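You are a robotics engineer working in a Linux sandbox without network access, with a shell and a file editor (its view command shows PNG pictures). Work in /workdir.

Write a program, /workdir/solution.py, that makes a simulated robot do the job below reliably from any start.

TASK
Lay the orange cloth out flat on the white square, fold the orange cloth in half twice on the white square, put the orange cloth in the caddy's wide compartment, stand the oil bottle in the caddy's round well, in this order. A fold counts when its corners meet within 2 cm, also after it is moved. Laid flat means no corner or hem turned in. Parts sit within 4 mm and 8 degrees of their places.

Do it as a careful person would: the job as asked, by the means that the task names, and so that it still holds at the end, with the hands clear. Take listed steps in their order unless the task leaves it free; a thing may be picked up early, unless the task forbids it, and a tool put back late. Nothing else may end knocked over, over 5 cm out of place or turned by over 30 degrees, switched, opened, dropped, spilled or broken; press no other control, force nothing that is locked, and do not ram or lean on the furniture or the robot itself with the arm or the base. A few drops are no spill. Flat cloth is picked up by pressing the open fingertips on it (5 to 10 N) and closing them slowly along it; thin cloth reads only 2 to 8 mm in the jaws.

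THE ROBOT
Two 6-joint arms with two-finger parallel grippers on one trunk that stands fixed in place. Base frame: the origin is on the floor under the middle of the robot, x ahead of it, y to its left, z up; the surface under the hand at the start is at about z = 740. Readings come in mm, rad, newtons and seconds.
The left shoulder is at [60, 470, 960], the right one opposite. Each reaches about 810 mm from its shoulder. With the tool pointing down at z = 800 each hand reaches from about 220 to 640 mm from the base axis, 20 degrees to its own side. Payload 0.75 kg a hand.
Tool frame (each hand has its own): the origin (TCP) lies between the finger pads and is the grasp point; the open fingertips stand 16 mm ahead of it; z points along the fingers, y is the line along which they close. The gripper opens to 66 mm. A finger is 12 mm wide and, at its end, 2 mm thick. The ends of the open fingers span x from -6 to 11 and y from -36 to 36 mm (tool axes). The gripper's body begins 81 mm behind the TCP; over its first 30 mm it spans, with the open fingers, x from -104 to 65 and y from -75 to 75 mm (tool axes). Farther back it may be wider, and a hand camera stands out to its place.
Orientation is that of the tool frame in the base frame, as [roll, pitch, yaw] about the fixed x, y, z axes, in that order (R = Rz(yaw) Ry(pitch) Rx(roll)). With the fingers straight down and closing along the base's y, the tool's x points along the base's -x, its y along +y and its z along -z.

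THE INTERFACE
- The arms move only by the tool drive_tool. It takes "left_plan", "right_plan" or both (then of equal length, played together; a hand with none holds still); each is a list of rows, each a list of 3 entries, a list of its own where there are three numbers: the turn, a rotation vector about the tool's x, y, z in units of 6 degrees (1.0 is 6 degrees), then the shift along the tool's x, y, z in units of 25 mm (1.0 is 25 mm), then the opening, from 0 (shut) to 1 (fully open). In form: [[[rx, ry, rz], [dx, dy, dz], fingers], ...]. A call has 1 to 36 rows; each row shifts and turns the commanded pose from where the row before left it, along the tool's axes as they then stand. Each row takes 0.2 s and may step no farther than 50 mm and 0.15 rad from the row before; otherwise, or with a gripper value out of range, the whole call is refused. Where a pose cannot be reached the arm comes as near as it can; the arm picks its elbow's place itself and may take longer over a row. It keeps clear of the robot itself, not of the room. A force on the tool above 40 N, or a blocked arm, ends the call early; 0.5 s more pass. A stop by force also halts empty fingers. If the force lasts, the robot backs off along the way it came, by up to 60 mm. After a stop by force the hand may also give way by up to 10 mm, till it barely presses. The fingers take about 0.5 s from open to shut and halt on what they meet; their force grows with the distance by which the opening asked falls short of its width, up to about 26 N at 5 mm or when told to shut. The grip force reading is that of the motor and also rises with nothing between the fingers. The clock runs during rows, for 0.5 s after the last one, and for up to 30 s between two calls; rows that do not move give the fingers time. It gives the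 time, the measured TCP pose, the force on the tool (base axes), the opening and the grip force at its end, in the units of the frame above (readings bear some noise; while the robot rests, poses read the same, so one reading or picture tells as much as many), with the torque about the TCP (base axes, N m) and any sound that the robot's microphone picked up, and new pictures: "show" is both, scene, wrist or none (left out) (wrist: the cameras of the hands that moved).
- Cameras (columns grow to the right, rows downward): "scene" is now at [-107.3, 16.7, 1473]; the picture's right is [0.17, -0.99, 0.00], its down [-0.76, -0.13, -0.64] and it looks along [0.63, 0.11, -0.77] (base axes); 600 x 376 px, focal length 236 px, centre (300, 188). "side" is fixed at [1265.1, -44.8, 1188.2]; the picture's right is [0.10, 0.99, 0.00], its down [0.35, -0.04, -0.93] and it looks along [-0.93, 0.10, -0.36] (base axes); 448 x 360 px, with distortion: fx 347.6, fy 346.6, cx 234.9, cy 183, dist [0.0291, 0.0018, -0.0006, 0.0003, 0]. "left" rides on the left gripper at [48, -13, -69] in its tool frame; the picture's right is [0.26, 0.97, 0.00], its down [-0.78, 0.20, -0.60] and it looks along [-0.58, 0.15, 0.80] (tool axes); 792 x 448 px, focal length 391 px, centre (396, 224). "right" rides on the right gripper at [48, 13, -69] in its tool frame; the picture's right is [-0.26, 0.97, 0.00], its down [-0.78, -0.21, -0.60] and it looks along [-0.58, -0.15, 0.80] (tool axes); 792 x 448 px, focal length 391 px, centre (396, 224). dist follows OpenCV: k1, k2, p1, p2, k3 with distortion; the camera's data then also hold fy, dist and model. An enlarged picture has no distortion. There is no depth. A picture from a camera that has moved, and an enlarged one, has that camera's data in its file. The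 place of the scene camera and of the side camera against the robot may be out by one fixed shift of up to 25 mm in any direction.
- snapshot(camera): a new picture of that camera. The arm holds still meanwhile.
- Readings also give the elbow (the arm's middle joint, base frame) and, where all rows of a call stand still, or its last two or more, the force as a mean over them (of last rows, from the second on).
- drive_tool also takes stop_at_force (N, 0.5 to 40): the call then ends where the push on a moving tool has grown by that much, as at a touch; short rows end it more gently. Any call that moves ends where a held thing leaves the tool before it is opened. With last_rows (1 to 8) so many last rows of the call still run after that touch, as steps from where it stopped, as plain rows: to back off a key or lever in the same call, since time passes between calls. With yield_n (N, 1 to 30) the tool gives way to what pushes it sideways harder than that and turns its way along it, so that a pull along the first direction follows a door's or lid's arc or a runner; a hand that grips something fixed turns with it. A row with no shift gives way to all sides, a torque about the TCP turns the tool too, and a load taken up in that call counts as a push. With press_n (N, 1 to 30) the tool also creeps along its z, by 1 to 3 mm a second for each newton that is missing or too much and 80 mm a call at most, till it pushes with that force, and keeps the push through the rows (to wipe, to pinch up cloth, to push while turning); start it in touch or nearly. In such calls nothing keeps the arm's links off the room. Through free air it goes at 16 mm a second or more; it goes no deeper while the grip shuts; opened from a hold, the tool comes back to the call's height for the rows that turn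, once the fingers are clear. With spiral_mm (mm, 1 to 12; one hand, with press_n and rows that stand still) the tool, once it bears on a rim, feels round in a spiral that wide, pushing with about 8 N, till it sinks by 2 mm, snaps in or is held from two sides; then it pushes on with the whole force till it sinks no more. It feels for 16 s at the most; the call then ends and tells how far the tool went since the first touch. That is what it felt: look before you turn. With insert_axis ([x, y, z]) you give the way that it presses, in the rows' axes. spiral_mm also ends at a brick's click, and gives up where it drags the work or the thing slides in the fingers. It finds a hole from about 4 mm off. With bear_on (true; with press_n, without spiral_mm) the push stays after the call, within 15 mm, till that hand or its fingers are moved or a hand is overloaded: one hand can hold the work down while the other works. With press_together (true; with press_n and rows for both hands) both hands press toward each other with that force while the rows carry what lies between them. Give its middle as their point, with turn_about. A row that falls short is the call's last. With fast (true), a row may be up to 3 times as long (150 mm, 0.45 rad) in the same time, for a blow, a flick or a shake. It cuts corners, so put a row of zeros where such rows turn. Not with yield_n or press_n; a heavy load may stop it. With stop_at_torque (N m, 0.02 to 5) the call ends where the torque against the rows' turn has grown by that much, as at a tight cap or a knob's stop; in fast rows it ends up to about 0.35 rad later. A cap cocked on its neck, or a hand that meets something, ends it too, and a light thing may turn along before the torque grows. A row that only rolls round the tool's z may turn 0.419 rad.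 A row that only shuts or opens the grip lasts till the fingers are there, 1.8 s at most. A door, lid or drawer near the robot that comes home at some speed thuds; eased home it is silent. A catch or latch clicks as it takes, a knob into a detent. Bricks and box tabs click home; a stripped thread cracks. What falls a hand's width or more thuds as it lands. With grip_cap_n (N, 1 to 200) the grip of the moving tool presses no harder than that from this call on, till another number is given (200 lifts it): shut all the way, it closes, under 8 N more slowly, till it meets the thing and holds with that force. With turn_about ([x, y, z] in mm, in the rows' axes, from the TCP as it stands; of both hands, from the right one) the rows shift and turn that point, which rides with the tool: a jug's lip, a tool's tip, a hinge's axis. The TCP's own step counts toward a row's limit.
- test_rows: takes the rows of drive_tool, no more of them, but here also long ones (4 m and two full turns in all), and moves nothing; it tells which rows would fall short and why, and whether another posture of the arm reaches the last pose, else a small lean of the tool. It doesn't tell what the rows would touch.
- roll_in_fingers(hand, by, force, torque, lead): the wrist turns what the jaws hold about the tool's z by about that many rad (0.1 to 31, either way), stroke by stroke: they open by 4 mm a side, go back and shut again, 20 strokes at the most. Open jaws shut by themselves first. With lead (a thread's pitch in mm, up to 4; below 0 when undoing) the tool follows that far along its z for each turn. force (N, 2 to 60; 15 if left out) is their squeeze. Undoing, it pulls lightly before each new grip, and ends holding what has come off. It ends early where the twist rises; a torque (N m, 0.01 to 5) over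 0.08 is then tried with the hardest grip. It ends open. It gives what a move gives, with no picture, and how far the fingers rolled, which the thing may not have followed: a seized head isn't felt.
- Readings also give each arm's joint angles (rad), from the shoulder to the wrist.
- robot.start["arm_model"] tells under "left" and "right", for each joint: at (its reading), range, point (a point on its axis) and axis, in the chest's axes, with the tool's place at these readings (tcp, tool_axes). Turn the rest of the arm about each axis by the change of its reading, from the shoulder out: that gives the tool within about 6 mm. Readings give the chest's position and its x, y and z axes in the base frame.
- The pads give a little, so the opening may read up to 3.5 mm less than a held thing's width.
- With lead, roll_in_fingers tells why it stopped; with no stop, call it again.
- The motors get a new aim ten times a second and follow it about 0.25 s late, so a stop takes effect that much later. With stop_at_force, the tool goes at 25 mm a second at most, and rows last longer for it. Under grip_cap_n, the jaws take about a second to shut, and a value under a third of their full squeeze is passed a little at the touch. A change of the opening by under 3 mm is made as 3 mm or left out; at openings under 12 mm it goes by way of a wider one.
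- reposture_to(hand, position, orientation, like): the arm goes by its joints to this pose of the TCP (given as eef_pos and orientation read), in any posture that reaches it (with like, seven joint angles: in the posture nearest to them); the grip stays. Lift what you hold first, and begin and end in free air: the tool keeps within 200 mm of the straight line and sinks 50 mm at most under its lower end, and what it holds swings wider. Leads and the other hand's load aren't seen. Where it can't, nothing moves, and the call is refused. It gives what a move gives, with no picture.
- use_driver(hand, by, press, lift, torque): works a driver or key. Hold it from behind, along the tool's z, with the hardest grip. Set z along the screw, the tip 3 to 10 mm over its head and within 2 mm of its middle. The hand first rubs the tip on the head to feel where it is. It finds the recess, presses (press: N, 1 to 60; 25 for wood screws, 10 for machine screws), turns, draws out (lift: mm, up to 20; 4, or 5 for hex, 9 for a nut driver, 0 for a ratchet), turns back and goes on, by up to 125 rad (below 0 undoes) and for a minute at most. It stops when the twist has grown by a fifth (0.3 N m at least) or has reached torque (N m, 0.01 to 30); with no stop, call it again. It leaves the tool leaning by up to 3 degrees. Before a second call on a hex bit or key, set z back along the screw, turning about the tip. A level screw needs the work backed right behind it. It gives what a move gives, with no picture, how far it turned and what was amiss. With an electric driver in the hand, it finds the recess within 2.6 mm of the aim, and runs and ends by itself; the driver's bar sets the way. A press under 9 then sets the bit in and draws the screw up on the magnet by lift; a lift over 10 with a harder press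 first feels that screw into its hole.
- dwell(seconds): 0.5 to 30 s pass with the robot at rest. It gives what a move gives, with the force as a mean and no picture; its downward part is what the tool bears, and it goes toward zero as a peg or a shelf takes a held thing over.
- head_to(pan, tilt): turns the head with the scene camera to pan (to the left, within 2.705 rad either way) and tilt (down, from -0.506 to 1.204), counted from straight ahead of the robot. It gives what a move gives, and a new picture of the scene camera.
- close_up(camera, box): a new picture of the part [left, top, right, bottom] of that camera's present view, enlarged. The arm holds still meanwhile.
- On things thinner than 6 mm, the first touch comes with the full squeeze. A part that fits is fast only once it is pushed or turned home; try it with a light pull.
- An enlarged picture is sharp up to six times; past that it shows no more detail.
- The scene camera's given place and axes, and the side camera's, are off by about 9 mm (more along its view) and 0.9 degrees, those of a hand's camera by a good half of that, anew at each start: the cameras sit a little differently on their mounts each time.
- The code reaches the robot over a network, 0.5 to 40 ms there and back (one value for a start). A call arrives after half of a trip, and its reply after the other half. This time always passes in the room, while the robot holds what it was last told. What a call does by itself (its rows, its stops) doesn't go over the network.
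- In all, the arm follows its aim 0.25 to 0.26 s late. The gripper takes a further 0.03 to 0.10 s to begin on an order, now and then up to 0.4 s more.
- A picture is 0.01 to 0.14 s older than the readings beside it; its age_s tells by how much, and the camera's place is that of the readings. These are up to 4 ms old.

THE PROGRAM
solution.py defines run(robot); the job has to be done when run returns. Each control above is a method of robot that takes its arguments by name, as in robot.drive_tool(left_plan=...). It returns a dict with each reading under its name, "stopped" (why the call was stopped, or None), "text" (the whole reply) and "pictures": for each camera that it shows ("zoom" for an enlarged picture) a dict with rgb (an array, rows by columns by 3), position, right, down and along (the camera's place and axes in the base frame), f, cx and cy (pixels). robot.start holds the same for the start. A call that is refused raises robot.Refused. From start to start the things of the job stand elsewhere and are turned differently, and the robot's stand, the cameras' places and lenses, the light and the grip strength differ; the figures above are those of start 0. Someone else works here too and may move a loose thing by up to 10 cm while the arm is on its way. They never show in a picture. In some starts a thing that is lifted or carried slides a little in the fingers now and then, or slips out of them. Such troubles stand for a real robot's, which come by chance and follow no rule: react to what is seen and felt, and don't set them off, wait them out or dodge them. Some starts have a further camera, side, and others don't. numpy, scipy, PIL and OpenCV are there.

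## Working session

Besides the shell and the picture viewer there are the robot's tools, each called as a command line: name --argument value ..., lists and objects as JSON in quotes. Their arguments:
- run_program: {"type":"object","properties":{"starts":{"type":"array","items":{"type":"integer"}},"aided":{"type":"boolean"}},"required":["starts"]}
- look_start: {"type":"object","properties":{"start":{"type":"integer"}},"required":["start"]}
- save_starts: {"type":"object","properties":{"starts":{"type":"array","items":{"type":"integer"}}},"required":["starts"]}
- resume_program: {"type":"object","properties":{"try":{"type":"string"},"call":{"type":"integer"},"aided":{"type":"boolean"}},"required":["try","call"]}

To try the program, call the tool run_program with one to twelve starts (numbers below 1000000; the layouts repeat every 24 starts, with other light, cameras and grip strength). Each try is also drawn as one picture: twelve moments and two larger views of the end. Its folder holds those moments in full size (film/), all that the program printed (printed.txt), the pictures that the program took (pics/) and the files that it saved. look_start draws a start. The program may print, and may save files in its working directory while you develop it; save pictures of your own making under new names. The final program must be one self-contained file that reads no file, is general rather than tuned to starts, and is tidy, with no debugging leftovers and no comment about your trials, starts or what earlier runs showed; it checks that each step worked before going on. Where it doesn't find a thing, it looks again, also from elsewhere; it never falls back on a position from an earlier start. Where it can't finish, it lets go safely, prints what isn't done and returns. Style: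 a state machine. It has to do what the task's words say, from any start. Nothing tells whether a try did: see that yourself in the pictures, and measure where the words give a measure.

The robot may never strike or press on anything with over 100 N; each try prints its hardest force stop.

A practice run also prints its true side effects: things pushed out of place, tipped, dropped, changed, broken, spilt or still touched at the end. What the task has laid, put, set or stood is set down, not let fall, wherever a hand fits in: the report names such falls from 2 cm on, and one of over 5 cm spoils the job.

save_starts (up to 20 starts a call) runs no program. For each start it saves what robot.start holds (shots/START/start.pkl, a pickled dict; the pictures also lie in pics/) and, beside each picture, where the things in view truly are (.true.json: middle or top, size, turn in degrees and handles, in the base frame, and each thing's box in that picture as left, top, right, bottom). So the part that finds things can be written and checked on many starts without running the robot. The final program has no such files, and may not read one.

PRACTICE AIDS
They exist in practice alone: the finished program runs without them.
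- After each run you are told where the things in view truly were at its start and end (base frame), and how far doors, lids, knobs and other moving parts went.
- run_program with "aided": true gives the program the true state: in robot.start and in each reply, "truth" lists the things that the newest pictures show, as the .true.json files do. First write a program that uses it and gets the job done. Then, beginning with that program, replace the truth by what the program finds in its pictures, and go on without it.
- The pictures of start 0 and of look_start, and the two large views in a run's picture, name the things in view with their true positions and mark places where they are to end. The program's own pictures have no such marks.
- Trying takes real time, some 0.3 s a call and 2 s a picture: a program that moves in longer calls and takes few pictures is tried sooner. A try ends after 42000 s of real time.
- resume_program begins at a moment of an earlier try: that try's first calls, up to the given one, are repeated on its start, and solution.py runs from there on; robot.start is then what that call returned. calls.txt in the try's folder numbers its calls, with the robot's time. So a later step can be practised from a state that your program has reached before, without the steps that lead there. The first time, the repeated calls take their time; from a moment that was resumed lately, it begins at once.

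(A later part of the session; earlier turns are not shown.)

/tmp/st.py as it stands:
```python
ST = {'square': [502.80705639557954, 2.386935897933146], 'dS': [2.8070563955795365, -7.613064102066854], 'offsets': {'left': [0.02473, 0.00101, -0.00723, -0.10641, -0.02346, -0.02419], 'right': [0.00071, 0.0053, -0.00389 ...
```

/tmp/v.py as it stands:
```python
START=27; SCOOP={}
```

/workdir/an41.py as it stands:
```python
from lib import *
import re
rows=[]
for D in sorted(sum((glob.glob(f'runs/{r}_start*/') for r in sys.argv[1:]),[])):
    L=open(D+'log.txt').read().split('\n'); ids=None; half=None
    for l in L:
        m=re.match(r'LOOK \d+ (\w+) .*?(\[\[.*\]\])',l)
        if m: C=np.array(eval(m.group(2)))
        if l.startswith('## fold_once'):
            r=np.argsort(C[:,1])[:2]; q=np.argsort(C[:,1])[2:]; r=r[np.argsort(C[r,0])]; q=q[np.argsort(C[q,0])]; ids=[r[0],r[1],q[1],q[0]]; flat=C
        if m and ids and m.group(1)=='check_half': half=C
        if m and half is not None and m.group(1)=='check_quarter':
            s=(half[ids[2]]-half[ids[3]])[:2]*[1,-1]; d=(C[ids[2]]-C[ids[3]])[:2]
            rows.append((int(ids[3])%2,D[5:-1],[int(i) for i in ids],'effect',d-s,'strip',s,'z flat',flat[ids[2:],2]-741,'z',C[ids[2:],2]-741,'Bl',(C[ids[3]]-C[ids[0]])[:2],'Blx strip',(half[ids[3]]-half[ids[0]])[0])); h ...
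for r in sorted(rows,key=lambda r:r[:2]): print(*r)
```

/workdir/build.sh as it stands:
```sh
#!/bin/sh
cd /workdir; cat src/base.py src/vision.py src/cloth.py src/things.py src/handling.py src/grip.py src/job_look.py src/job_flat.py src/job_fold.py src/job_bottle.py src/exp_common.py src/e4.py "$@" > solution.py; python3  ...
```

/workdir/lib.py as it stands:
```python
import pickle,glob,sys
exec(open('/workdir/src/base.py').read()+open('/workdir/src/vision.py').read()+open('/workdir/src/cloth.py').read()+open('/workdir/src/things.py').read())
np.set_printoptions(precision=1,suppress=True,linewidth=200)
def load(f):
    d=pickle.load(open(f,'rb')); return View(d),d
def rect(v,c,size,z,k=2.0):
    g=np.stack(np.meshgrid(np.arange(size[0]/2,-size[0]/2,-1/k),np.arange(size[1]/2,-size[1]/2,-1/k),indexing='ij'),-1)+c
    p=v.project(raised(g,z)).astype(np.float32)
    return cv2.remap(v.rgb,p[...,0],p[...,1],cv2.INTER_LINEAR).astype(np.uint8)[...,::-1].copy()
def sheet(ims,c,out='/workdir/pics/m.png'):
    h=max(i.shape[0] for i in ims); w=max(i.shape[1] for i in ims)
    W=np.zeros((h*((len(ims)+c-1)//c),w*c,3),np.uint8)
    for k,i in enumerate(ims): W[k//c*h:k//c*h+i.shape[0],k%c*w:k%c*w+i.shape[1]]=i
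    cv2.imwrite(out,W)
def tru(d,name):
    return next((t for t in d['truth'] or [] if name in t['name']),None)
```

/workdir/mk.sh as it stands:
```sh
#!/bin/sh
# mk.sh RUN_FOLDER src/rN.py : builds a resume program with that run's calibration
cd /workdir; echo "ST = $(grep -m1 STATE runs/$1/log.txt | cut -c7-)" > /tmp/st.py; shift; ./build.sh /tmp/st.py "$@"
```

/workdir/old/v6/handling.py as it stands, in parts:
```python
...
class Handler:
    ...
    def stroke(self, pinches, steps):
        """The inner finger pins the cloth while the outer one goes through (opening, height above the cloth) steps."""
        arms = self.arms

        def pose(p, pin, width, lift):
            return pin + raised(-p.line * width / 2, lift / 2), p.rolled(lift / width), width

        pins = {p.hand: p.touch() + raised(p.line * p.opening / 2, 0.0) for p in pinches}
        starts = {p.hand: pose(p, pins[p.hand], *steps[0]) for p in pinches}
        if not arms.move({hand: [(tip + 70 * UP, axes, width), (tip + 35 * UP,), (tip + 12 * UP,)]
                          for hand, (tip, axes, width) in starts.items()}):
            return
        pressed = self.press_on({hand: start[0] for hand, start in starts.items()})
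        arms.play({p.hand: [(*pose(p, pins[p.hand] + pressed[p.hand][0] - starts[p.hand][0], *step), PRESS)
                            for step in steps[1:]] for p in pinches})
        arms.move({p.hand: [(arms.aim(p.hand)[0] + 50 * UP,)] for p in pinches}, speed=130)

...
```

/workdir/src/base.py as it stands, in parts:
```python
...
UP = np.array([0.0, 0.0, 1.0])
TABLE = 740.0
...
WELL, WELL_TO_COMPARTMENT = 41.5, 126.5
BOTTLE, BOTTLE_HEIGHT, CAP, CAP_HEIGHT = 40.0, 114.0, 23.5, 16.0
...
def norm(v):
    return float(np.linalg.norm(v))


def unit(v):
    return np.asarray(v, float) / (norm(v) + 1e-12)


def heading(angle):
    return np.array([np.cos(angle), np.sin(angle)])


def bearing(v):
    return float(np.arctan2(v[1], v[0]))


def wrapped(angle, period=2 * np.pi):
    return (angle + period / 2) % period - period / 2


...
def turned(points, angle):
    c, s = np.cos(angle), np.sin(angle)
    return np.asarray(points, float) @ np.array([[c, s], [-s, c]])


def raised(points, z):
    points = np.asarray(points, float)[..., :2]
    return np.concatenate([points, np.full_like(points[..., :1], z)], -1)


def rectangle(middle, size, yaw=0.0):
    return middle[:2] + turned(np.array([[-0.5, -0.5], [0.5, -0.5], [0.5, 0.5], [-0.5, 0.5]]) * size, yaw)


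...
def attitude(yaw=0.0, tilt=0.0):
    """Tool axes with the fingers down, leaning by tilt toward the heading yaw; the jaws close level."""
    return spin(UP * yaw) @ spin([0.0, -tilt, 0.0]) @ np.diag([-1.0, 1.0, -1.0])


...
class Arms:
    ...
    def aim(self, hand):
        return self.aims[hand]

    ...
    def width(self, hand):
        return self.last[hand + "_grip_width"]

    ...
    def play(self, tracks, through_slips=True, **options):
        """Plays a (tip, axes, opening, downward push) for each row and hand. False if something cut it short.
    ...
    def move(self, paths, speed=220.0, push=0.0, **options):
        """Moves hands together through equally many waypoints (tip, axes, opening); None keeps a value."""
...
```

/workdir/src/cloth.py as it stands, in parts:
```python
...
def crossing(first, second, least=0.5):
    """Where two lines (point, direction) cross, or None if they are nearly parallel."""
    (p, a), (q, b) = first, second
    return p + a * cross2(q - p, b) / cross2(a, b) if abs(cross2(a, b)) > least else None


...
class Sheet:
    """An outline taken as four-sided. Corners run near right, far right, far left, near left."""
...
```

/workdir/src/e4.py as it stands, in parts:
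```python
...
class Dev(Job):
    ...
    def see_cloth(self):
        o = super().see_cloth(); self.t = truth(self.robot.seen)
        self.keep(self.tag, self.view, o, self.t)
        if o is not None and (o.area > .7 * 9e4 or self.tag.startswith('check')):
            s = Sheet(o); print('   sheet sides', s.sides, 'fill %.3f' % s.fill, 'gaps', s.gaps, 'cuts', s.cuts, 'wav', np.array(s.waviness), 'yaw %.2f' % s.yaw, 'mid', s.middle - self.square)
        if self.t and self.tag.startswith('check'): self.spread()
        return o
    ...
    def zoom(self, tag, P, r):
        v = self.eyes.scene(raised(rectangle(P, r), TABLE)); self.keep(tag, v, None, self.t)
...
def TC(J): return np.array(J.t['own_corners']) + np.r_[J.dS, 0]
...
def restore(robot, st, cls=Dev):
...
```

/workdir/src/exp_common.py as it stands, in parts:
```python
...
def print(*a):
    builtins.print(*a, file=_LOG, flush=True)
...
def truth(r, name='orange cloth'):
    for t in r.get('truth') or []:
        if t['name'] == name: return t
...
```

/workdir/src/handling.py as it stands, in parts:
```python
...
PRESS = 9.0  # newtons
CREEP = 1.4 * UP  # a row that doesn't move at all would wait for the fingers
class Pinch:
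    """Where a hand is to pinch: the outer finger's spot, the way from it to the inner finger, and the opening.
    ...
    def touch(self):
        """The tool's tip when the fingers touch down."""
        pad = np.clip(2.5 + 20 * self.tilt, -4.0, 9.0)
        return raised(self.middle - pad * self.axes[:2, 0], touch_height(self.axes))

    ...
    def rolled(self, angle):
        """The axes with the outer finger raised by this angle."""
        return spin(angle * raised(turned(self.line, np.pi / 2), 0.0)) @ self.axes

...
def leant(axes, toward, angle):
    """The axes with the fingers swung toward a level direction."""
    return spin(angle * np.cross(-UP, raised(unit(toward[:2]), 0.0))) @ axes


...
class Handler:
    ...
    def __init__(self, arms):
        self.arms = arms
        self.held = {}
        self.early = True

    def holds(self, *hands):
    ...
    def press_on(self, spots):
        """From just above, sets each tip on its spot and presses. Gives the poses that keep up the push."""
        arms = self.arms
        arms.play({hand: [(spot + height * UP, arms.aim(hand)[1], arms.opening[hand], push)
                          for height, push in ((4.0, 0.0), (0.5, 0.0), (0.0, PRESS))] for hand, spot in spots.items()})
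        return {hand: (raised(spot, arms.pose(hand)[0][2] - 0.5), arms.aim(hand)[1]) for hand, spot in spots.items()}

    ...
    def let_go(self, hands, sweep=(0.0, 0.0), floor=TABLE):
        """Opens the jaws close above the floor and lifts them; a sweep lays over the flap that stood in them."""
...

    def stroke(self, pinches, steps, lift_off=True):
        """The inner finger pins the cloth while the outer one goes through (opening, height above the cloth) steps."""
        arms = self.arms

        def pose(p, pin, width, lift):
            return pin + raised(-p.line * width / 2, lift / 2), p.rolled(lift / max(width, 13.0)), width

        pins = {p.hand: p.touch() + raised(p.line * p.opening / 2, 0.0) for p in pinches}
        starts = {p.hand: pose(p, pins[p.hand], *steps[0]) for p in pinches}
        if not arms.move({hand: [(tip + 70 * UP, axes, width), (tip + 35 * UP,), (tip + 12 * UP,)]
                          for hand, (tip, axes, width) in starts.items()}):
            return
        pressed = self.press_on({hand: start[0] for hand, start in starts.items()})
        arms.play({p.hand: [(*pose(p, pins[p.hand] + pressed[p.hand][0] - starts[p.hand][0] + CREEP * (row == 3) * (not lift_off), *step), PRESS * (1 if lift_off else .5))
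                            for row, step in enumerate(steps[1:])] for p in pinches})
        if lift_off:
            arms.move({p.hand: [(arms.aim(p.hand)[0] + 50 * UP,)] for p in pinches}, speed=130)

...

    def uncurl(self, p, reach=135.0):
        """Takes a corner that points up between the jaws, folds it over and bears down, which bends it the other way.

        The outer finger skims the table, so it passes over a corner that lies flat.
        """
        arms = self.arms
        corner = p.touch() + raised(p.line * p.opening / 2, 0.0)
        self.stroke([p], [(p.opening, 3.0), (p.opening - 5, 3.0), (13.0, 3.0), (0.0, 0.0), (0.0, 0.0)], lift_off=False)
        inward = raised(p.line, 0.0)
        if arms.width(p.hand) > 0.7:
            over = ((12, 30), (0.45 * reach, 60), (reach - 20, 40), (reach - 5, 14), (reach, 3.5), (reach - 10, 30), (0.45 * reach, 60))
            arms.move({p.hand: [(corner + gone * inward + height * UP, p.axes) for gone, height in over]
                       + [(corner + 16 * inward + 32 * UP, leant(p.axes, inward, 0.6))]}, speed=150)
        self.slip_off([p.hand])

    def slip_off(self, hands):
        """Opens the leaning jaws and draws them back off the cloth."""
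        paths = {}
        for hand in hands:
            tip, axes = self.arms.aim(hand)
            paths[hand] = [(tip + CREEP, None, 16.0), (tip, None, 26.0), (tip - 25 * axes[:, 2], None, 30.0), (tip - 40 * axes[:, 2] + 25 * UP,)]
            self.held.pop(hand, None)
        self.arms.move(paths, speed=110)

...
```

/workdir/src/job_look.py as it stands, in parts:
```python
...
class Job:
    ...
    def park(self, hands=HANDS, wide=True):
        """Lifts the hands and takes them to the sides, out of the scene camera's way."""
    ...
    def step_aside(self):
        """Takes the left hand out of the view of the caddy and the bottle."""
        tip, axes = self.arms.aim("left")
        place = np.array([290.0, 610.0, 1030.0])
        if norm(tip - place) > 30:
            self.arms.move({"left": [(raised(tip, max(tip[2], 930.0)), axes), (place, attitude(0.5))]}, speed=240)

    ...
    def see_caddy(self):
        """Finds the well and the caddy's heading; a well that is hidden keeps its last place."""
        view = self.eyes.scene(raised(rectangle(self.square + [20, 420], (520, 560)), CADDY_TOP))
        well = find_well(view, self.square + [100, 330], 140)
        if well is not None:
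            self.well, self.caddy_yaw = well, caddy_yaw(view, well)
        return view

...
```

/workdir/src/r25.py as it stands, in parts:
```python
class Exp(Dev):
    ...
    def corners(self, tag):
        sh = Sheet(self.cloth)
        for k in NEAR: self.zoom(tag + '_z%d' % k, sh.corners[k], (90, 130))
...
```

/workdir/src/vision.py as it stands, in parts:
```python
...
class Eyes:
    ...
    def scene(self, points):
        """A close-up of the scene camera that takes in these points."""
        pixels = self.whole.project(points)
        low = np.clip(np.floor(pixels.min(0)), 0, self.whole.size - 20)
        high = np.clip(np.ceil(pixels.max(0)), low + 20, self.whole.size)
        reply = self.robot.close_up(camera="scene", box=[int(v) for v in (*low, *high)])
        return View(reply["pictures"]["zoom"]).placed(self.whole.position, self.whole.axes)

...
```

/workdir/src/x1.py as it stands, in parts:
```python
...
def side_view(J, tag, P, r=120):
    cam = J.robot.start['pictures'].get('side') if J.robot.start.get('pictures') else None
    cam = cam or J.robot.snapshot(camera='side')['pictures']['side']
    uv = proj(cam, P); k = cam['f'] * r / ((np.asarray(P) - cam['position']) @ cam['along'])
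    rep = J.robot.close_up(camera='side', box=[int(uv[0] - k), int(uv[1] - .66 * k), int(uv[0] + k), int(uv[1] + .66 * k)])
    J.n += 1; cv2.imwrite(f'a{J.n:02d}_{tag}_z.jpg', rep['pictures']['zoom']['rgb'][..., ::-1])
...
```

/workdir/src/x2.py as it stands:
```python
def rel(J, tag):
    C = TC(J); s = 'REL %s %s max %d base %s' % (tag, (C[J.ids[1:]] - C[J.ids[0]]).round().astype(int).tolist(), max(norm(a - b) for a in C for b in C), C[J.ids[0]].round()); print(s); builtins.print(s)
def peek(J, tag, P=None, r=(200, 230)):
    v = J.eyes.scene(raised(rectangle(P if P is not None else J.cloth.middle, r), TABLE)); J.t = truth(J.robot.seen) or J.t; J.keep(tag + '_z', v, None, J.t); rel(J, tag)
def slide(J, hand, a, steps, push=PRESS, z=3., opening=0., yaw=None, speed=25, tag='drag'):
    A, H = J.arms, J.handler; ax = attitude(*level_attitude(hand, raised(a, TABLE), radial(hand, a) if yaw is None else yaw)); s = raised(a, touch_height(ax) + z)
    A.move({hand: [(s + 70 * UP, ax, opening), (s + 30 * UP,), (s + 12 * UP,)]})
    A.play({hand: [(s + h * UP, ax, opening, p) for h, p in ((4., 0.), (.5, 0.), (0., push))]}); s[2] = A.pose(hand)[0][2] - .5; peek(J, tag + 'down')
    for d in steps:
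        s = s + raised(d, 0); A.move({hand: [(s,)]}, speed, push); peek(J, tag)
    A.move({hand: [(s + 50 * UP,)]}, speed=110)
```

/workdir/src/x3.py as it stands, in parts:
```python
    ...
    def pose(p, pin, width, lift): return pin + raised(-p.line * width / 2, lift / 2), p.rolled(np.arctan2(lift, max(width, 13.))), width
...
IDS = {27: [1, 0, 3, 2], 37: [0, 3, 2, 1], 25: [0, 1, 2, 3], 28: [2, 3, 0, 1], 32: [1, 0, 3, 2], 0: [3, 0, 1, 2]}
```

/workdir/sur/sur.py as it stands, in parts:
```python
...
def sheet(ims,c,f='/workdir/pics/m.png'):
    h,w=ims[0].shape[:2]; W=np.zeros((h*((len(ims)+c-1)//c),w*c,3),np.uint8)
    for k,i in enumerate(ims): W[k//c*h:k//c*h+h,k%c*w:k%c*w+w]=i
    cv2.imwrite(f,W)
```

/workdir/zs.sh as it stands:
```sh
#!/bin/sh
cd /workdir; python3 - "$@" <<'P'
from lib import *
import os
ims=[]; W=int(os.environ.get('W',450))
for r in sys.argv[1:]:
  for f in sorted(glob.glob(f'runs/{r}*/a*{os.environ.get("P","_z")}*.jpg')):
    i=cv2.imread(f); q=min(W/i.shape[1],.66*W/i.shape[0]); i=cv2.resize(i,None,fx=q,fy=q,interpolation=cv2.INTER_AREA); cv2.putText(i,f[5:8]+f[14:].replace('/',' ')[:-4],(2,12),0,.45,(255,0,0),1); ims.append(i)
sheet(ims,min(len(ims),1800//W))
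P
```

```bash
cd /workdir
grep -n -A22 "## fold_once" runs/033_start27/log.txt | cut -c1-230; python3 an41.py 033 | tail -14; cat src/r26.py | head -30
```

```text
87:## fold_once 138.3 call 90
88-  PINCH [('l', [475.0, 149.0], 'yaw 1.53 tilt -0.00 askew 0.00 op 40', 127), ('r', [472.0, -140.0], 'yaw 1.57 tilt 0.00 askew 0.00 op 40', 128)]
89-  pinch<logged_pinch       t=142.2 | l [476.6 153.4 753.9] lag[1.  1.7 1.4] F[ 2 -1  4] w38.6 | r [ 470.9 -138.3  754.3] lag[-0.8 -0.4  1.8] F[1 2 3] w39.0
90-  hover<shut_on            t=143.0 | l [476.3 153.6 748.8] lag[0.7 2.  1.3] F[1 0 4] w38.6 | r [ 471.  -138.3  748.3] lag[-0.8 -0.4  0.8] F[1 1 3] w39.0
91-  hover<shut_on            t=143.8 | l [474.9 153.5 746.4] lag[-0.1  3.3 -1.1] F[-7  5  3] w38.6 | r [ 471.2 -138.1  747.2] lag[-1.2 -0.6 -0.3] F[-12  -9   2] w39.0
92-  hover<shut_on            t=144.5 | l [477.  151.5 747.3] lag[ 1.4  2.8 -0.2] F[-11  10   3] w38.6 | r [ 472.  -137.6  747.7] lag[-0.8 -0.3  0.2] F[-12 -10   2] w39.0
93-  press_on<shut_on         t=145.6 | l [475.  151.2 740.4] lag[ 0.6  2.4 -0.1] F[-5  5  9] w38.6 | r [ 473.  -136.8  740.7] lag[0.4 0.7 0.2] F[ 8  6 10] w39.0
94-  shut_on<pinch            t=147.6 | l [475.  150.6 740.5] lag[0.5 1.8 1.2] F[-3  2 10] w2.7 | r [ 471.3 -136.8  740.8] lag[-1.3  0.8  1.3] F[-2  0 12] w3.1
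95-  lay<fold_once            t=148.5 | l [474.6 150.5 784. ] lag[-0.3  1.9 -1. ] F[ 2 -1 -6] w2.7 | r [ 469.8 -136.1  783.7] lag[-1.5 -1.3 -1.3] F[ 0  0 -6] w2.7
96-  lay<fold_once            t=150.7 | l [575.3 175.8 909.1] lag[0.3 2.5 2.1] F[11 -6  2] w2.7 | r [ 575.4 -116.1  912.9] lag[ 0.4 -0.   5.9] F[8 5 4] w2.7
97-LOOK 14 hang None [[572, -120, 780], [562, -118, 785], [568, 189, 778], [571, 186, 778]] (0.07, 928.0) real 714
98-   hand->corners {'left': [330, 326, 131, 131], 'right': [133, 129, 327, 324]}
99-  put_down<lay             t=153.0 | l [346.1 173.3 746.6] lag[ 1.1  0.  -0.4] F[ 7 -7 -6] w2.7 | r [ 344.6 -115.7  746.7] lag[-0.4  0.4 -0.3] F[ 8  9 -6] w2.7
100-## fold_twice 155.2 call 101
101-LOOK 15 check_half area 0.48 [[477, -125, 742], [473, -123, 741], [469, 190, 741], [474, 188, 741]] (0.5, 763.0) real 775
102-   sheet sides [141.9 314.  126.5 305.7] fill 0.988 gaps [-0.3  1.4  2.5  1.6] cuts [1.5 4.8 2.8 5. ] wav [0.8 1.4 4.8 3.4] yaw -0.01 mid [-91.1  18.8]
103-   SPREAD check_half [4, 5, 311, 313, 313, 315]
104-REL check_half {'Tr': [4, -2, 1], 'Tl': [1, 311, 0], 'Bl': [-4, 313, 0]} max 315
105-  fan<fold_twice           t=165.1 | l [ 344.3 -125.   753. ] lag[1.8 0.5 1. ] F[-9 20  3] w2.7
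106-## check_quarter 167.3 call 106
107-LOOK 16 check_quarter area 0.27 [[468, -135, 742], [465, -132, 741], [475, -125, 750], [464, -137, 748]] (0.27, 759.0) real 847
108-   sheet sides [157.3 159.4 154.5 157.9] fill 0.996 gaps [1.6 5.9 1.7 8.8] cuts [1.4 7.3 4.4 6.8] wav [1.  1.9 1.1 1. ] yaw -0.03 mid [-99.2 -63.3]
109-   SPREAD check_quarter [4, 7, 8, 14, 15, 16]
0 033_start26 [1, 0, 3, 2] effect [ 0 70] strip [-24  -9] z flat [0 0] z [2 5] Bl [-1 -2] Blx strip 3
0 033_start27 [1, 0, 3, 2] effect [-16 -14] strip [5 2] z flat [0 0] z [7 9] Bl [10  7] Blx strip -4
0 033_start29 [1, 0, 3, 2] effect [-8 -8] strip [5 6] z flat [0 3] z [1 3] Bl [26 13] Blx strip 17
0 033_start32 [1, 0, 3, 2] effect [-16 -17] strip [ 1 10] z flat [8 7] z [ 1 14] Bl [ 0 -1] Blx strip -4
0 033_start39 [3, 0, 1, 2] effect [-2 -3] strip [27 27] z flat [11  2] z [ 2 12] Bl [-14  -8] Blx strip -29
1 033_start24 [2, 1, 0, 3] effect [ -7 -10] strip [ 3 -5] z flat [0 0] z [15 13] Bl [15 17] Blx strip 17
1 033_start25 [0, 1, 2, 3] effect [-11 -20] strip [3 3] z flat [0 7] z [10 16] Bl [15 15] Blx strip 13
1 033_start28 [2, 3, 0, 1] effect [-11 -23] strip [9 3] z flat [6 4] z [11 21] Bl [ 3 18] Blx strip -6
1 033_start34 [2, 1, 0, 3] effect [-19 -15] strip [ 15 -16] z flat [0 8] z [ 5 17] Bl [ 2 11] Blx strip -12
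1 033_start37 [0, 3, 2, 1] effect [-17 -23] strip [ 6 -7] z flat [1 6] z [ 1 15] Bl [ 2 12] Blx strip -2
def rel(J, tag):
    """corners relative to the bottom one, named by layer"""
    C = TC(J); print('REL', tag, {n: (C[k] - C[J.ids['Br']]).round().astype(int).tolist() for n, k in J.ids.items() if n != 'Br'}, 'max', int(max(norm(C[i] - C[j]) for i in range(4) for j in range(i))))
def name_corners(J):
    C = TC(J); r = np.argsort(C[:, 1])[:2]; l = np.argsort(C[:, 1])[2:]; r = r[np.argsort(C[r, 2])]; l = l[np.argsort(C[l, 2])]
    J.ids = dict(Br=r[0], Tr=r[1], Tl=l[1], Bl=l[0])
def peek(J, tag, P, r=130):
    side_view(J, tag, P, r); J.t = truth(J.robot.seen) or J.t; rel(J, tag)
class Exp(Dev):
    skew = 0.
    def fold_twice(self):
        A, H = self.arms, self.handler; print('STRIP', self.robot.calls, self.spine_end.tolist(), self.inset)
        self.tag = 'check_half'; self.park(['right']); self.see_cloth(); name_corners(self); sheet = Sheet(self.cloth)
        F = raised(sheet.corners[1:3].mean(0) + [0, -40], 760); peek(self, 'strip', F, 190)
        start = A.pose('left')[0][:2]; along = unit(self.spine_end - start)
        edge = crossing((start, along), (sheet.corners[0], unit(sheet.corners[1] - sheet.corners[0])))
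        target = edge + turned([self.overshoot - self.inset, -self.shy], bearing(along))
        along = unit(target - start); across = turned(along, np.pi / 2); pivot = (start + target) / 2 - 17 * across
        yaw = wrapped(bearing(A.aim("left")[1][:2, 1]) - np.pi / 2)
        def mirrored(angle, height, share=1.0):
            normal = turned(along, angle)
            return (raised(start + 2 * share * normal * ((pivot - start) @ normal), TABLE + height), attitude(yaw - share * (np.pi - 2 * angle)))
        peel = [mirrored(np.pi / 4, height, share) for share, height in ((0.15, 35.0), (0.5, 75.0), (1.0, 40.0))]
        circle = [mirrored(np.pi / 4 * left, np.interp(left, [0.0, 0.15, 0.7, 1.0], [12.0, 35.0, 35.0, 40.0])) for left in np.linspace(1, 0, 9)[1:]]
        A.move({'left': peel}, speed=110); peek(self, 'peel', F + [0, 60, 0], 190)
        A.move({'left': circle[:3]}, speed=110); peek(self, 'c3', F + [0, 40, 0], 190)
        A.move({'left': circle[3:6]}, speed=110); peek(self, 'c6', F)
        A.move({'left': circle[6:]}, speed=110); peek(self, 'c8', F); print('FANNED', self.robot.calls)
        H.let_go(['left'], sweep=-22 * across, floor=TABLE + 4); peek(self, 'free', F)
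        self.tag = 'check_quarter'; self.park(['left'], wide=False); self.see_cloth(); sh = Sheet(self.cloth); self.zoom('quarter_z', sh.middle, (200, 230)); print('QUARTER', self.robot.calls)
```

```bash
cd /workdir; cat > src/r35.py <<'E'
def d(J, tag, P, side=False):
    if side: side_view(J, tag, raised(P, 760), 150)
    else: J.eyes.scene(raised(rectangle(P, (300, 400)), TABLE))
    J.t = truth(J.robot.seen) or J.t; C = TC(J)[J.ids]
    s = '%-7s Tl-Bl %s Tr-Br %s mid-mid %s max %d base %s' % (tag, (C[2] - C[3]).round().astype(int).tolist(), (C[1] - C[0]).round().astype(int).tolist(), ((C[2] + C[3] - C[0] - C[1]) / 2).round().astype(int).tolist(), max(norm(a - b) for a in C for b in C), C[0].round()); print(s); builtins.print(s)
def run(robot):
    J = restore(robot, ST); A, H = J.arms, J.handler; H.held = dict(left=None); J.ids = IDS[START]; V = dict(dict(h=35., lean=0., over=6., peel=75., mode='fan', back=17.), **VAR); builtins.print(V)
    J.park(['right']); J.see_cloth(); sheet = Sheet(J.cloth); F = sheet.middle + [0, -50]; d(J, 'strip', F)
    start = A.pose('left')[0][:2]; along = unit(np.array(SPINE) - start)
    edge = crossing((start, along), (sheet.corners[0], unit(sheet.corners[1] - sheet.corners[0])))
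    target = edge + turned([V['over'] - INSET, -2.], bearing(along))
    along = unit(target - start); across = turned(along, np.pi / 2); pivot = (start + target) / 2 - V['back'] * across
    yaw = wrapped(bearing(A.aim("left")[1][:2, 1]) - np.pi / 2)
    def mirrored(angle, height, share=1.0, lean=0.):
        normal = turned(along, angle)
        return (raised(start + 2 * share * normal * ((pivot - start) @ normal), TABLE + height), leant(attitude(yaw - share * (np.pi - 2 * angle)), turned(across, 2 * angle), lean))
    if V['mode'] == 'fan':
        peel = [mirrored(np.pi / 4, height, share) for share, height in ((0.15, 35.0), (0.5, V['peel']), (1.0, V['h'] + 5))]
        circle = [mirrored(np.pi / 4 * left, np.interp(left, [0.0, 0.15, 0.7, 1.0], [12.0 + 4 * V['lean'], V['h'], V['h'], V['h'] + 5]), 1., V['lean'] * np.interp(left, [.5, 1], [1, 0])) for left in np.linspace(1, 0, 9)[1:]]
        A.move({'left': peel + circle[:3]}, speed=110); d(J, 'c3', F)
        A.move({'left': circle[3:6]}, speed=110); d(J, 'c6', F)
        A.move({'left': circle[6:]}, speed=110)
    d(J, 'held', F, True)
    if V['lean']: H.slip_off(['left'])
    else: H.let_go(['left'], sweep=-22 * across, floor=TABLE + 4)
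    J.park(['left'], wide=False); d(J, 'free', F, True); J.zoom('quarter_z', F + [0, -30], (220, 260))
E
cat > fv.sh <<'E'
#!/bin/sh
# fv.sh "dict(...)" : fan variant on 033_start27:101
cd /workdir; echo "START=27; SPINE=(344.6,-115.7); INSET=12.; VAR=$1" > /tmp/v.py; ./mk.sh 033_start27 src/x1.py src/x2.py src/x3.py /tmp/v.py src/${2:-r35}.py
E
chmod +x fv.sh; ./fv.sh "dict(lean=.7)"
```

```text
(no output)
```

resume_program --try "033_start27" --call 101 --aided true

```text
start 27: the program ran to its end; ended at 173 s after 19 calls; force stops 0; side effects: none; picture: runs/040_start27/film.png
truly, at the start (base frame, mm): orange cloth middle [542.0, -361.0, 761.0], its own corners [[589.0, -368.0, 741.0], [554.0, -260.0, 742.0], [608.0, -356.0, 768.0], [467.0, -448.0, 741.0]], 19% lying open; white square top [500.0, 10.0, 740.0], turned -90.0 degrees; caddy's wide compartment top [475.0, 340.0, 746.0], turned -90.0 degrees; brown oil bottle middle [486.0, 499.0, 797.0], turned -95.0 degrees
truly, at the end (base frame, mm): orange cloth middle [403.0, -54.0, 744.0], its own corners [[472.0, -129.0, 742.0], [469.0, -126.0, 741.0], [469.0, -131.0, 747.0], [469.0, -134.0, 745.0]], 26% lying open; white square top [500.0, 10.0, 740.0], turned -90.0 degrees; caddy's wide compartment top [475.0, 340.0, 746.0], turned -90.0 degrees; brown oil bottle middle [486.0, 499.0, 797.0], turned -95.0 degrees; wooden care caddy middle [500.0, 340.0, 760.0], turned -90.0 degrees
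{'h': 35.0, 'lean': 0.7, 'over': 6.0, 'peel': 75.0, 'mode': 'fan', 'back': 17.0}
strip   Tl-Bl [5, -2, 0] Tr-Br [4, -2, 1] mid-mid [-4, 313, 0] max 315 base [ 476. -131.  741.]
c3      Tl-Bl [0, -11, -2] Tr-Br [4, -2, 1] mid-mid [67, 170, 0] max 188 base [ 476. -131.  741.]
c6      Tl-Bl [0, -3, -1] Tr-Br [3, -2, 1] mid-mid [46, 50, 0] max 68 base [ 476. -131.  741.]
held    Tl-Bl [0, -3, -2] Tr-Br [2, -3, 1] mid-mid [-2, -6, 4] max 9 base [ 475. -133.  741.]
free    Tl-Bl [0, -3, -2] Tr-Br [3, -3, 1] mid-mid [-2, -5, 4] max 8 base [ 472. -134.  741.]
```

```bash
cd /workdir; ./fv.sh "dict(h=14.)"
```

```text
(no output)
```

resume_program --try "033_start27" --call 101 --aided true

```text
start 27: the program ran to its end; ended at 173 s after 19 calls; force stops 0; side effects: none; picture: runs/041_start27/film.png
truly, at the start (base frame, mm): orange cloth middle [542.0, -361.0, 761.0], its own corners [[589.0, -368.0, 741.0], [554.0, -260.0, 742.0], [608.0, -356.0, 768.0], [467.0, -448.0, 741.0]], 19% lying open; white square top [500.0, 10.0, 740.0], turned -90.0 degrees; caddy's wide compartment top [475.0, 340.0, 746.0], turned -90.0 degrees; brown oil bottle middle [486.0, 499.0, 797.0], turned -95.0 degrees
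truly, at the end (base frame, mm): orange cloth middle [378.0, -80.0, 745.0], its own corners [[352.0, -191.0, 743.0], [352.0, -187.0, 741.0], [470.0, -144.0, 746.0], [448.0, -102.0, 741.0]], 33% lying open; white square top [500.0, 10.0, 740.0], turned -90.0 degrees; caddy's wide compartment top [475.0, 340.0, 746.0], turned -90.0 degrees; brown oil bottle middle [486.0, 499.0, 797.0], turned -95.0 degrees; wooden care caddy middle [500.0, 340.0, 760.0], turned -90.0 degrees
{'h': 14.0, 'lean': 0.0, 'over': 6.0, 'peel': 75.0, 'mode': 'fan', 'back': 17.0}
strip   Tl-Bl [5, -2, 0] Tr-Br [4, -2, 1] mid-mid [-4, 313, 0] max 315 base [ 476. -131.  741.]
c3      Tl-Bl [-43, 5, 0] Tr-Br [4, -3, 2] mid-mid [61, 199, -1] max 213 base [ 461. -147.  741.]
c6      Tl-Bl [-43, 27, -3] Tr-Br [2, -4, 2] mid-mid [73, 108, 0] max 133 base [ 432. -169.  741.]
held    Tl-Bl [-24, 43, -5] Tr-Br [0, -5, 2] mid-mid [108, 66, 2] max 131 base [ 355. -195.  741.]
free    Tl-Bl [-22, 42, -5] Tr-Br [0, -4, 2] mid-mid [107, 66, 2] max 130 base [ 355. -195.  741.]
```

```bash
cd /workdir; W=440 ./zs.sh 040 041
```

```text
(no output)
```

View /workdir/pics/m.png

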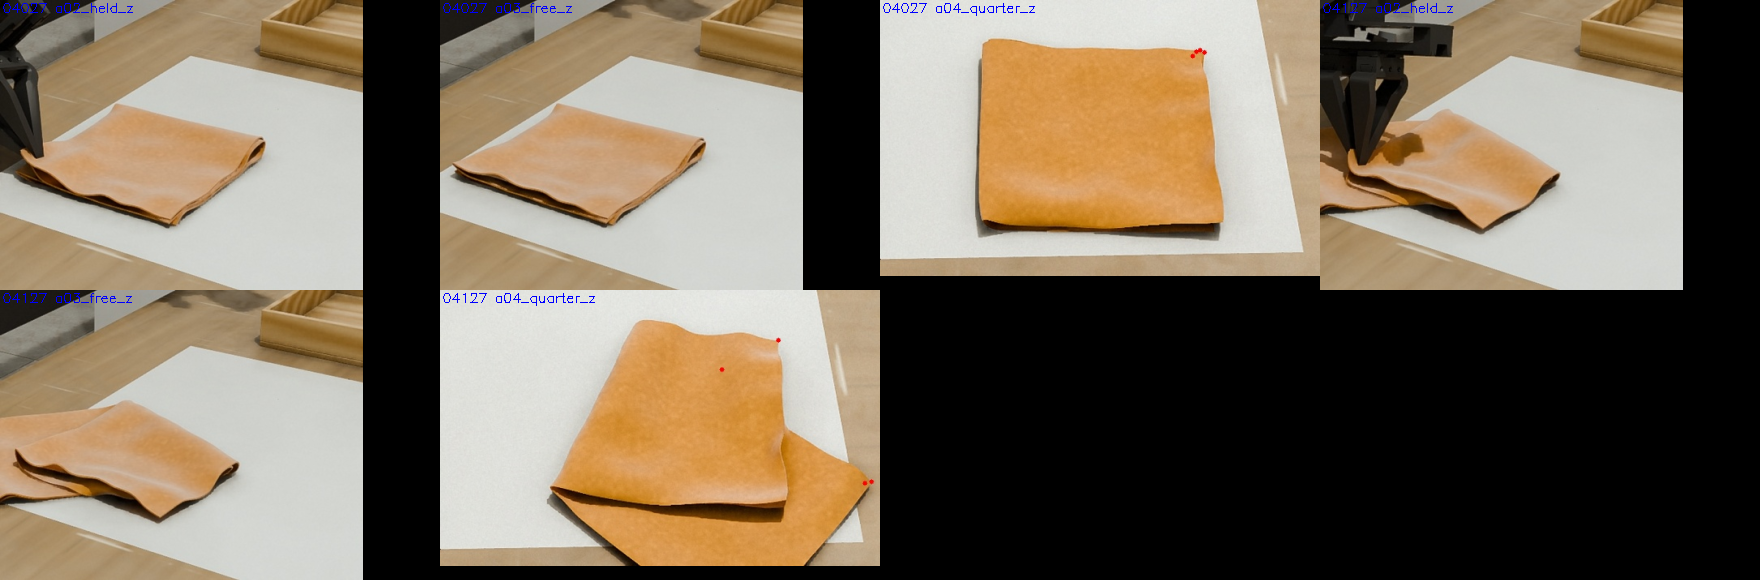

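```bash
cd /workdir
cat src/r32.py; tail -3 runs/040_start27/calls.txt | cut -c1-150; cat > src/r36.py <<'E'
def d(J, tag, P, side=False):
    if side: side_view(J, tag, raised(P, 760), 130)
    else: J.eyes.scene(raised(rectangle(P, (300, 400)), TABLE))
    J.t = truth(J.robot.seen) or J.t; C = TC(J)[J.ids]
    s = '%-7s Tl-Bl %s Tr-Br %s mid-mid %s max %d base %s' % (tag, (C[2] - C[3]).round().astype(int).tolist(), (C[1] - C[0]).round().astype(int).tolist(), ((C[2] + C[3] - C[0] - C[1]) / 2).round().astype(int).tolist(), max(norm(a - b) for a in C for b in C), C[0].round()); print(s); builtins.print(s)
def run(robot):
    J = restore(robot, ST); A, H = J.arms, J.handler; J.ids = IDS[START]; V = dict(dict(roll=.75, op=34., depth=8., follow=0., end=.6, gone=66., h=24.), **VAR); builtins.print(V)
    J.step_aside(); J.see_caddy(); J.see_cloth(); sh = Sheet(J.cloth); F = sh.middle; d(J, 'quarter', F)
    c = sh.corners; inward = turned(unit(c[2] - c[3]), -np.pi / 2); place = c[2:].mean(0); roll, op = V['roll'], V['op']
    ax = leant(attitude(bearing(inward) + np.pi / 2), inward, roll); n = raised(inward, 0) * np.cos(roll) + UP * np.sin(roll)
    def at(dd, h=0.): return raised(place + dd * inward, TABLE + .3 + 2 * np.sin(roll) + h) + n * op / 2, ax, op
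    A.move({'left': [at(-30, 70), at(-22, 25), at(-18, 10)]})
    s = at(-16)[0]; p = H.press_on({'left': s})['left'][0]; dz = (p - s)[2]
    A.move({'left': [at(-16, dz + .5)]}); A.move({'left': [at(V['depth'], dz)]}, speed=45); d(J, 'under', place, True)
    t = A.aim('left')[0]
    A.play({'left': [(t - V['follow'] * n * (op - w) / 2 + CREEP * (k % 2), ax, w, 0.) for k, w in enumerate((op - 7, op - 14, 13., 0., 0.), 1)]}); d(J, 'shut', place, True); builtins.print('w', A.width('left'))
    tip = A.aim('left')[0]; A.move({'left': [(raised(tip[:2] - 22 * inward, TABLE + 38), ax)]}, speed=110); d(J, 'lifted', F)
    M, way = J.well - WELL_TO_COMPARTMENT * heading(J.caddy_yaw), heading(J.caddy_yaw + np.pi / 2)
    path = ((-175, 75, .75), (-40, 75, .7), (V['gone'] - 26, 50, V['end']), (V['gone'], V['h'], V['end']))
    pts = [(raised(M + g * way, TABLE + h), leant(attitude(J.caddy_yaw), -way, r)) for g, h, r in path]
    A.move({'left': pts[:2]}, speed=110); d(J, 'wall', M - 90 * way)
    A.move({'left': pts[2:]}, speed=110); d(J, 'in', M, True)
    t, a = A.aim('left')
    A.move({'left': [(t + CREEP, None, 16.), (t + 3 * UP, None, 22.), (t - 30 * a[:, 2] + 3 * UP,), (t - 60 * a[:, 2] + 30 * UP,)]}, speed=80)
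    J.step_aside(); d(J, 'stowed', M); J.zoom('stowed_z', M, (280, 300))
E
./fv.sh "dict(end=.4, gone=62)" r36
```

```text
def run(robot):
    J = restore(robot, ST); A, H = J.arms, J.handler; J.ids = IDS[START]
    J.step_aside(); J.tag = 'pre'; J.see_cloth(); rel(J, 'start'); J.see_caddy(); c = Sheet(J.cloth).corners
    inward = turned(unit(c[2] - c[3]), -np.pi / 2); side_view(J, 'start', raised(J.cloth.middle, 750), 120)
    ax = scoop(J, c[2:].mean(0), inward, **SCOOP); builtins.print('width', A.width('left')); J.t = truth(J.robot.seen) or J.t; rel(J, 'shut')
    stow2(J, ax)
118 173.0 s snapshot
119 173.1 s close_up
120 173.1 s close_up
```

resume_program --try "040_start27" --call 120 --aided true

```text
start 27: the program ran to its end; ended at 197 s after 28 calls; force stops 0; side effects: none; picture: runs/042_start27/film.png
truly, at the start (base frame, mm): orange cloth middle [542.0, -361.0, 761.0], its own corners [[589.0, -368.0, 741.0], [554.0, -260.0, 742.0], [608.0, -356.0, 768.0], [467.0, -448.0, 741.0]], 19% lying open; white square top [500.0, 10.0, 740.0], turned -90.0 degrees; caddy's wide compartment top [475.0, 340.0, 746.0], turned -90.0 degrees; brown oil bottle middle [486.0, 499.0, 797.0], turned -95.0 degrees
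truly, at the end (base frame, mm): orange cloth middle [470.0, 341.0, 750.0], its own corners [[541.0, 265.0, 748.0], [538.0, 267.0, 747.0], [543.0, 272.0, 755.0], [540.0, 264.0, 753.0]], 27% lying open; white square top [500.0, 10.0, 740.0], turned -90.0 degrees; caddy's wide compartment top [475.0, 340.0, 746.0], turned -90.0 degrees; brown oil bottle middle [479.0, 569.0, 760.0], turned -174.0 degrees
{'roll': 0.75, 'op': 34.0, 'depth': 8.0, 'follow': 0.0, 'end': 0.4, 'gone': 62, 'h': 24.0}
quarter Tl-Bl [0, -3, -2] Tr-Br [3, -3, 1] mid-mid [-2, -5, 4] max 8 base [ 472. -134.  741.]
under   Tl-Bl [0, -3, -2] Tr-Br [3, -3, 1] mid-mid [-2, -5, 4] max 8 base [ 472. -134.  741.]
shut    Tl-Bl [-1, -5, -2] Tr-Br [3, -3, 1] mid-mid [-1, -4, 6] max 9 base [ 472. -134.  741.]
w 5.1
lifted  Tl-Bl [-2, -7, -2] Tr-Br [3, -3, 1] mid-mid [0, -3, 6] max 9 base [ 473. -106.  741.]
wall    Tl-Bl [-6, -8, -4] Tr-Br [3, -3, 0] mid-mid [2, -4, 4] max 10 base [540. 180. 741.]
in      Tl-Bl [-3, -7, -2] Tr-Br [3, -3, 1] mid-mid [2, 2, 6] max 10 base [541. 260. 747.]
stowed  Tl-Bl [-3, -8, -2] Tr-Br [3, -2, 1] mid-mid [2, 2, 6] max 10 base [541. 259. 747.]
```

```bash
cd /workdir; W=440 ./zs.sh 042; grep -v "^LOOK" runs/042_start27/log.txt | cut -c1-150
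```

```text
quarter Tl-Bl [0, -3, -2] Tr-Br [3, -3, 1] mid-mid [-2, -5, 4] max 8 base [ 472. -134.  741.]
  <module><_run_code       t=181.4 | l [408.9  26.6 763. ] lag[-0.7  1.2 -0.2] F[-8  7  4] w33.1
  press_on<<module>        t=182.5 | l [408.4  25.4 751.1] lag[-1.2  2.1 -2.2] F[ 0  2 12] w32.8
  <module><_run_code       t=183.2 | l [409.4  24.6 751.1] lag[-0.2  1.2  0. ] F[-8  7  4] w33.1
  <module><_run_code       t=184.3 | l [413.9   3.8 750.9] lag[4.9 4.5 0.3] F[-7  8  5] w33.1
under   Tl-Bl [0, -3, -2] Tr-Br [3, -3, 1] mid-mid [-2, -5, 4] max 8 base [ 472. -134.  741.]
  <module><_run_code       t=185.9 | l [409.2   0.3 750.1] lag[ 0.2  1.  -1.9] F[ 8 -8 -2] w5.1
shut    Tl-Bl [-1, -5, -2] Tr-Br [3, -3, 1] mid-mid [-1, -4, 6] max 9 base [ 472. -134.  741.]
  <module><_run_code       t=186.8 | l [409.7  21.1 776.8] lag[ 0.1 -0.2 -1.2] F[10 -8 -8] w5.1
lifted  Tl-Bl [-2, -7, -2] Tr-Br [3, -3, 1] mid-mid [0, -3, 6] max 9 base [ 473. -106.  741.]
  <module><_run_code       t=190.4 | l [478.2 293.  813.6] lag[-1.   1.2 -1.4] F[10 -2 -5] w5.1
wall    Tl-Bl [-6, -8, -4] Tr-Br [3, -3, 0] mid-mid [2, -4, 4] max 10 base [540. 180. 741.]
  <module><_run_code       t=192.2 | l [478.6 394.1 763. ] lag[-0.6  0.3 -1. ] F[-1 -1  3] w4.7
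in      Tl-Bl [-3, -7, -2] Tr-Br [3, -3, 1] mid-mid [2, 2, 6] max 10 base [541. 260. 747.]
  <module><_run_code       t=194.3 | l [478.2 417.3 847.2] lag[-1.   0.1 -2. ] F[ 1 -1 -6] w21.8
stowed  Tl-Bl [-3, -8, -2] Tr-Br [3, -2, 1] mid-mid [2, 2, 6] max 10 base [541. 259. 747.]
```

View /workdir/pics/m.png

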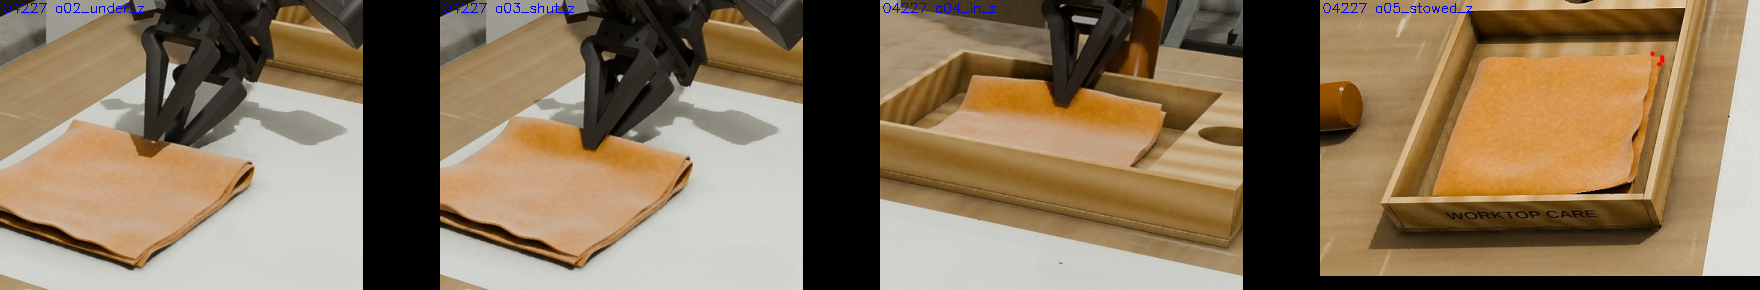

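```bash
cd /workdir
python3 - <<'E'
s=open('src/handling.py').read()
old=s[s.index("    def uncurl(self, p, reach"):s.index("    def slip_off")]
new='''    def uncurl(self, p, reach=135.0):
        """Takes a tip that points up, folds it over and bears down, which bends it the other way; then lays it back.

        The jaws shut just above the table, so they pass over a corner that lies flat.
        """
        arms, inward = self.arms, raised(p.line, 0.0)
        if not arms.move({p.hand: [(p.touch() + 70 * UP, p.axes, p.opening), (p.touch() + 35 * UP,), (p.touch() + 12 * UP,)]}):
            return
        spot = self.press_on({p.hand: p.touch()})[p.hand][0]
        arms.play({p.hand: [(spot + height * UP, p.axes, width, 0.0) for height, width in (
            (3.0, p.opening), (self.skim, p.opening), (self.skim - 0.6, 28.0), (self.skim, 13.0), (self.skim - 0.6, 0.0), (self.skim, 0.0))]})
        if arms.width(p.hand) > 0.7:
            over = ((12, 30), (0.45 * reach, 60), (reach - 20, 40), (reach - 5, 14), (reach, 3.5), (reach - 10, 30), (0.45 * reach, 60))
            arms.move({p.hand: [(spot + gone * inward + height * UP, p.axes) for gone, height in over]
                       + [(spot + 6 * inward + 28 * UP, leant(p.axes, inward, 0.7))]}, speed=150)
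        self.slip_off([p.hand])

'''
s=s.replace(old,new)
s=s.replace(", lift_off=True):","):").replace("p.rolled(lift / max(width, 13.0)), width","p.rolled(lift / width), width")
s=s.replace(''' + CREEP * (row == 3) * (not lift_off), *step), PRESS * (1 if lift_off else .5))
                            for row, step in enumerate(steps[1:])] for p in pinches})
        if lift_off:
            arms.move(''',''', *step), PRESS)
                            for step in steps[1:]] for p in pinches})
        arms.move(''')
s=s.replace("        self.early = True\n","        self.early = True; self.skim = 4.0\n")
open('src/handling.py','w').write(s)
E
cat > src/r37.py <<'E'
def run(robot):
    J = restore(robot, ST); A, H = J.arms, J.handler
    def look(tag, k):
        J.park(wide=True); J.tag = tag; J.see_cloth(); sh = Sheet(J.cloth); C = TC(J)
        near = [C[np.argmin(np.linalg.norm(C[:, :2] - c, axis=1))] for c in sh.corners]
        builtins.print('CORNERS %s %s open %.2f gaps %s' % (tag, [(int(round((t[:2] - c) @ b)), int(t[2] - 741)) for t, c, b in zip(near, sh.corners, sh.inward)], J.t['lies_open'], sh.gaps))
        side_view(J, tag, raised(sh.corners[k] + 20 * sh.inward[k], 748), 60); return sh
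    sh = look('start', 3)
    for hand, k, inset in VAR:
        H.uncurl(Pinch(hand, sh.corners[k] + (inset - 23) * sh.inward[k], sh.inward[k], 46., True)); sh = look('unc%d' % k, k)
E
./fv.sh "[('left',3,15.),('left',3,15.),('right',0,15.)]" r37; grep -n "^10[5-9]" runs/039_start27/calls.txt | cut -c1-100
```

```text
105:105 142.9 s snapshot
106:106 142.9 s close_up
107:107 143.0 s snapshot
108:108 143.0 s close_up
109:109 146.9 s drive_tool
```

resume_program --try "039_start27" --call 107 --aided true

```text
start 27: the program ran to its end; ended at 195 s after 34 calls; force stops 0; side effects: none; picture: runs/043_start27/film.png
truly, at the start (base frame, mm): orange cloth middle [542.0, -361.0, 761.0], its own corners [[589.0, -368.0, 741.0], [554.0, -260.0, 742.0], [608.0, -356.0, 768.0], [467.0, -448.0, 741.0]], 19% lying open; white square top [500.0, 10.0, 740.0], turned -90.0 degrees; caddy's wide compartment top [475.0, 340.0, 746.0], turned -90.0 degrees; brown oil bottle middle [486.0, 499.0, 797.0], turned -95.0 degrees
truly, at the end (base frame, mm): orange cloth middle [437.0, 14.0, 741.0], its own corners [[302.0, -147.0, 750.0], [592.0, -133.0, 741.0], [575.0, 181.0, 741.0], [283.0, 156.0, 750.0]], 100% lying open; white square top [500.0, 10.0, 740.0], turned -90.0 degrees; caddy's wide compartment top [475.0, 340.0, 746.0], turned -90.0 degrees; brown oil bottle middle [486.0, 499.0, 797.0], turned -95.0 degrees; wooden care caddy middle [500.0, 340.0, 760.0], turned -90.0 degrees
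CORNERS start [(-1, 5), (-3, 0), (-3, 0), (4, 12)] open 0.98 gaps [ 0.8 -0.8 -1.5  6.3]
CORNERS unc3 [(0, 5), (-4, 0), (-3, 0), (4, 11)] open 1.00 gaps [ 1.9 -0.9 -0.9  7. ]
CORNERS unc3 [(0, 5), (-2, 0), (-4, 0), (4, 9)] open 1.00 gaps [ 1.4  0.1 -1.3  6.6]
CORNERS unc0 [(2, 9), (-3, 0), (-3, 0), (4, 9)] open 1.00 gaps [ 4.4 -1.  -1.   6.6]
```

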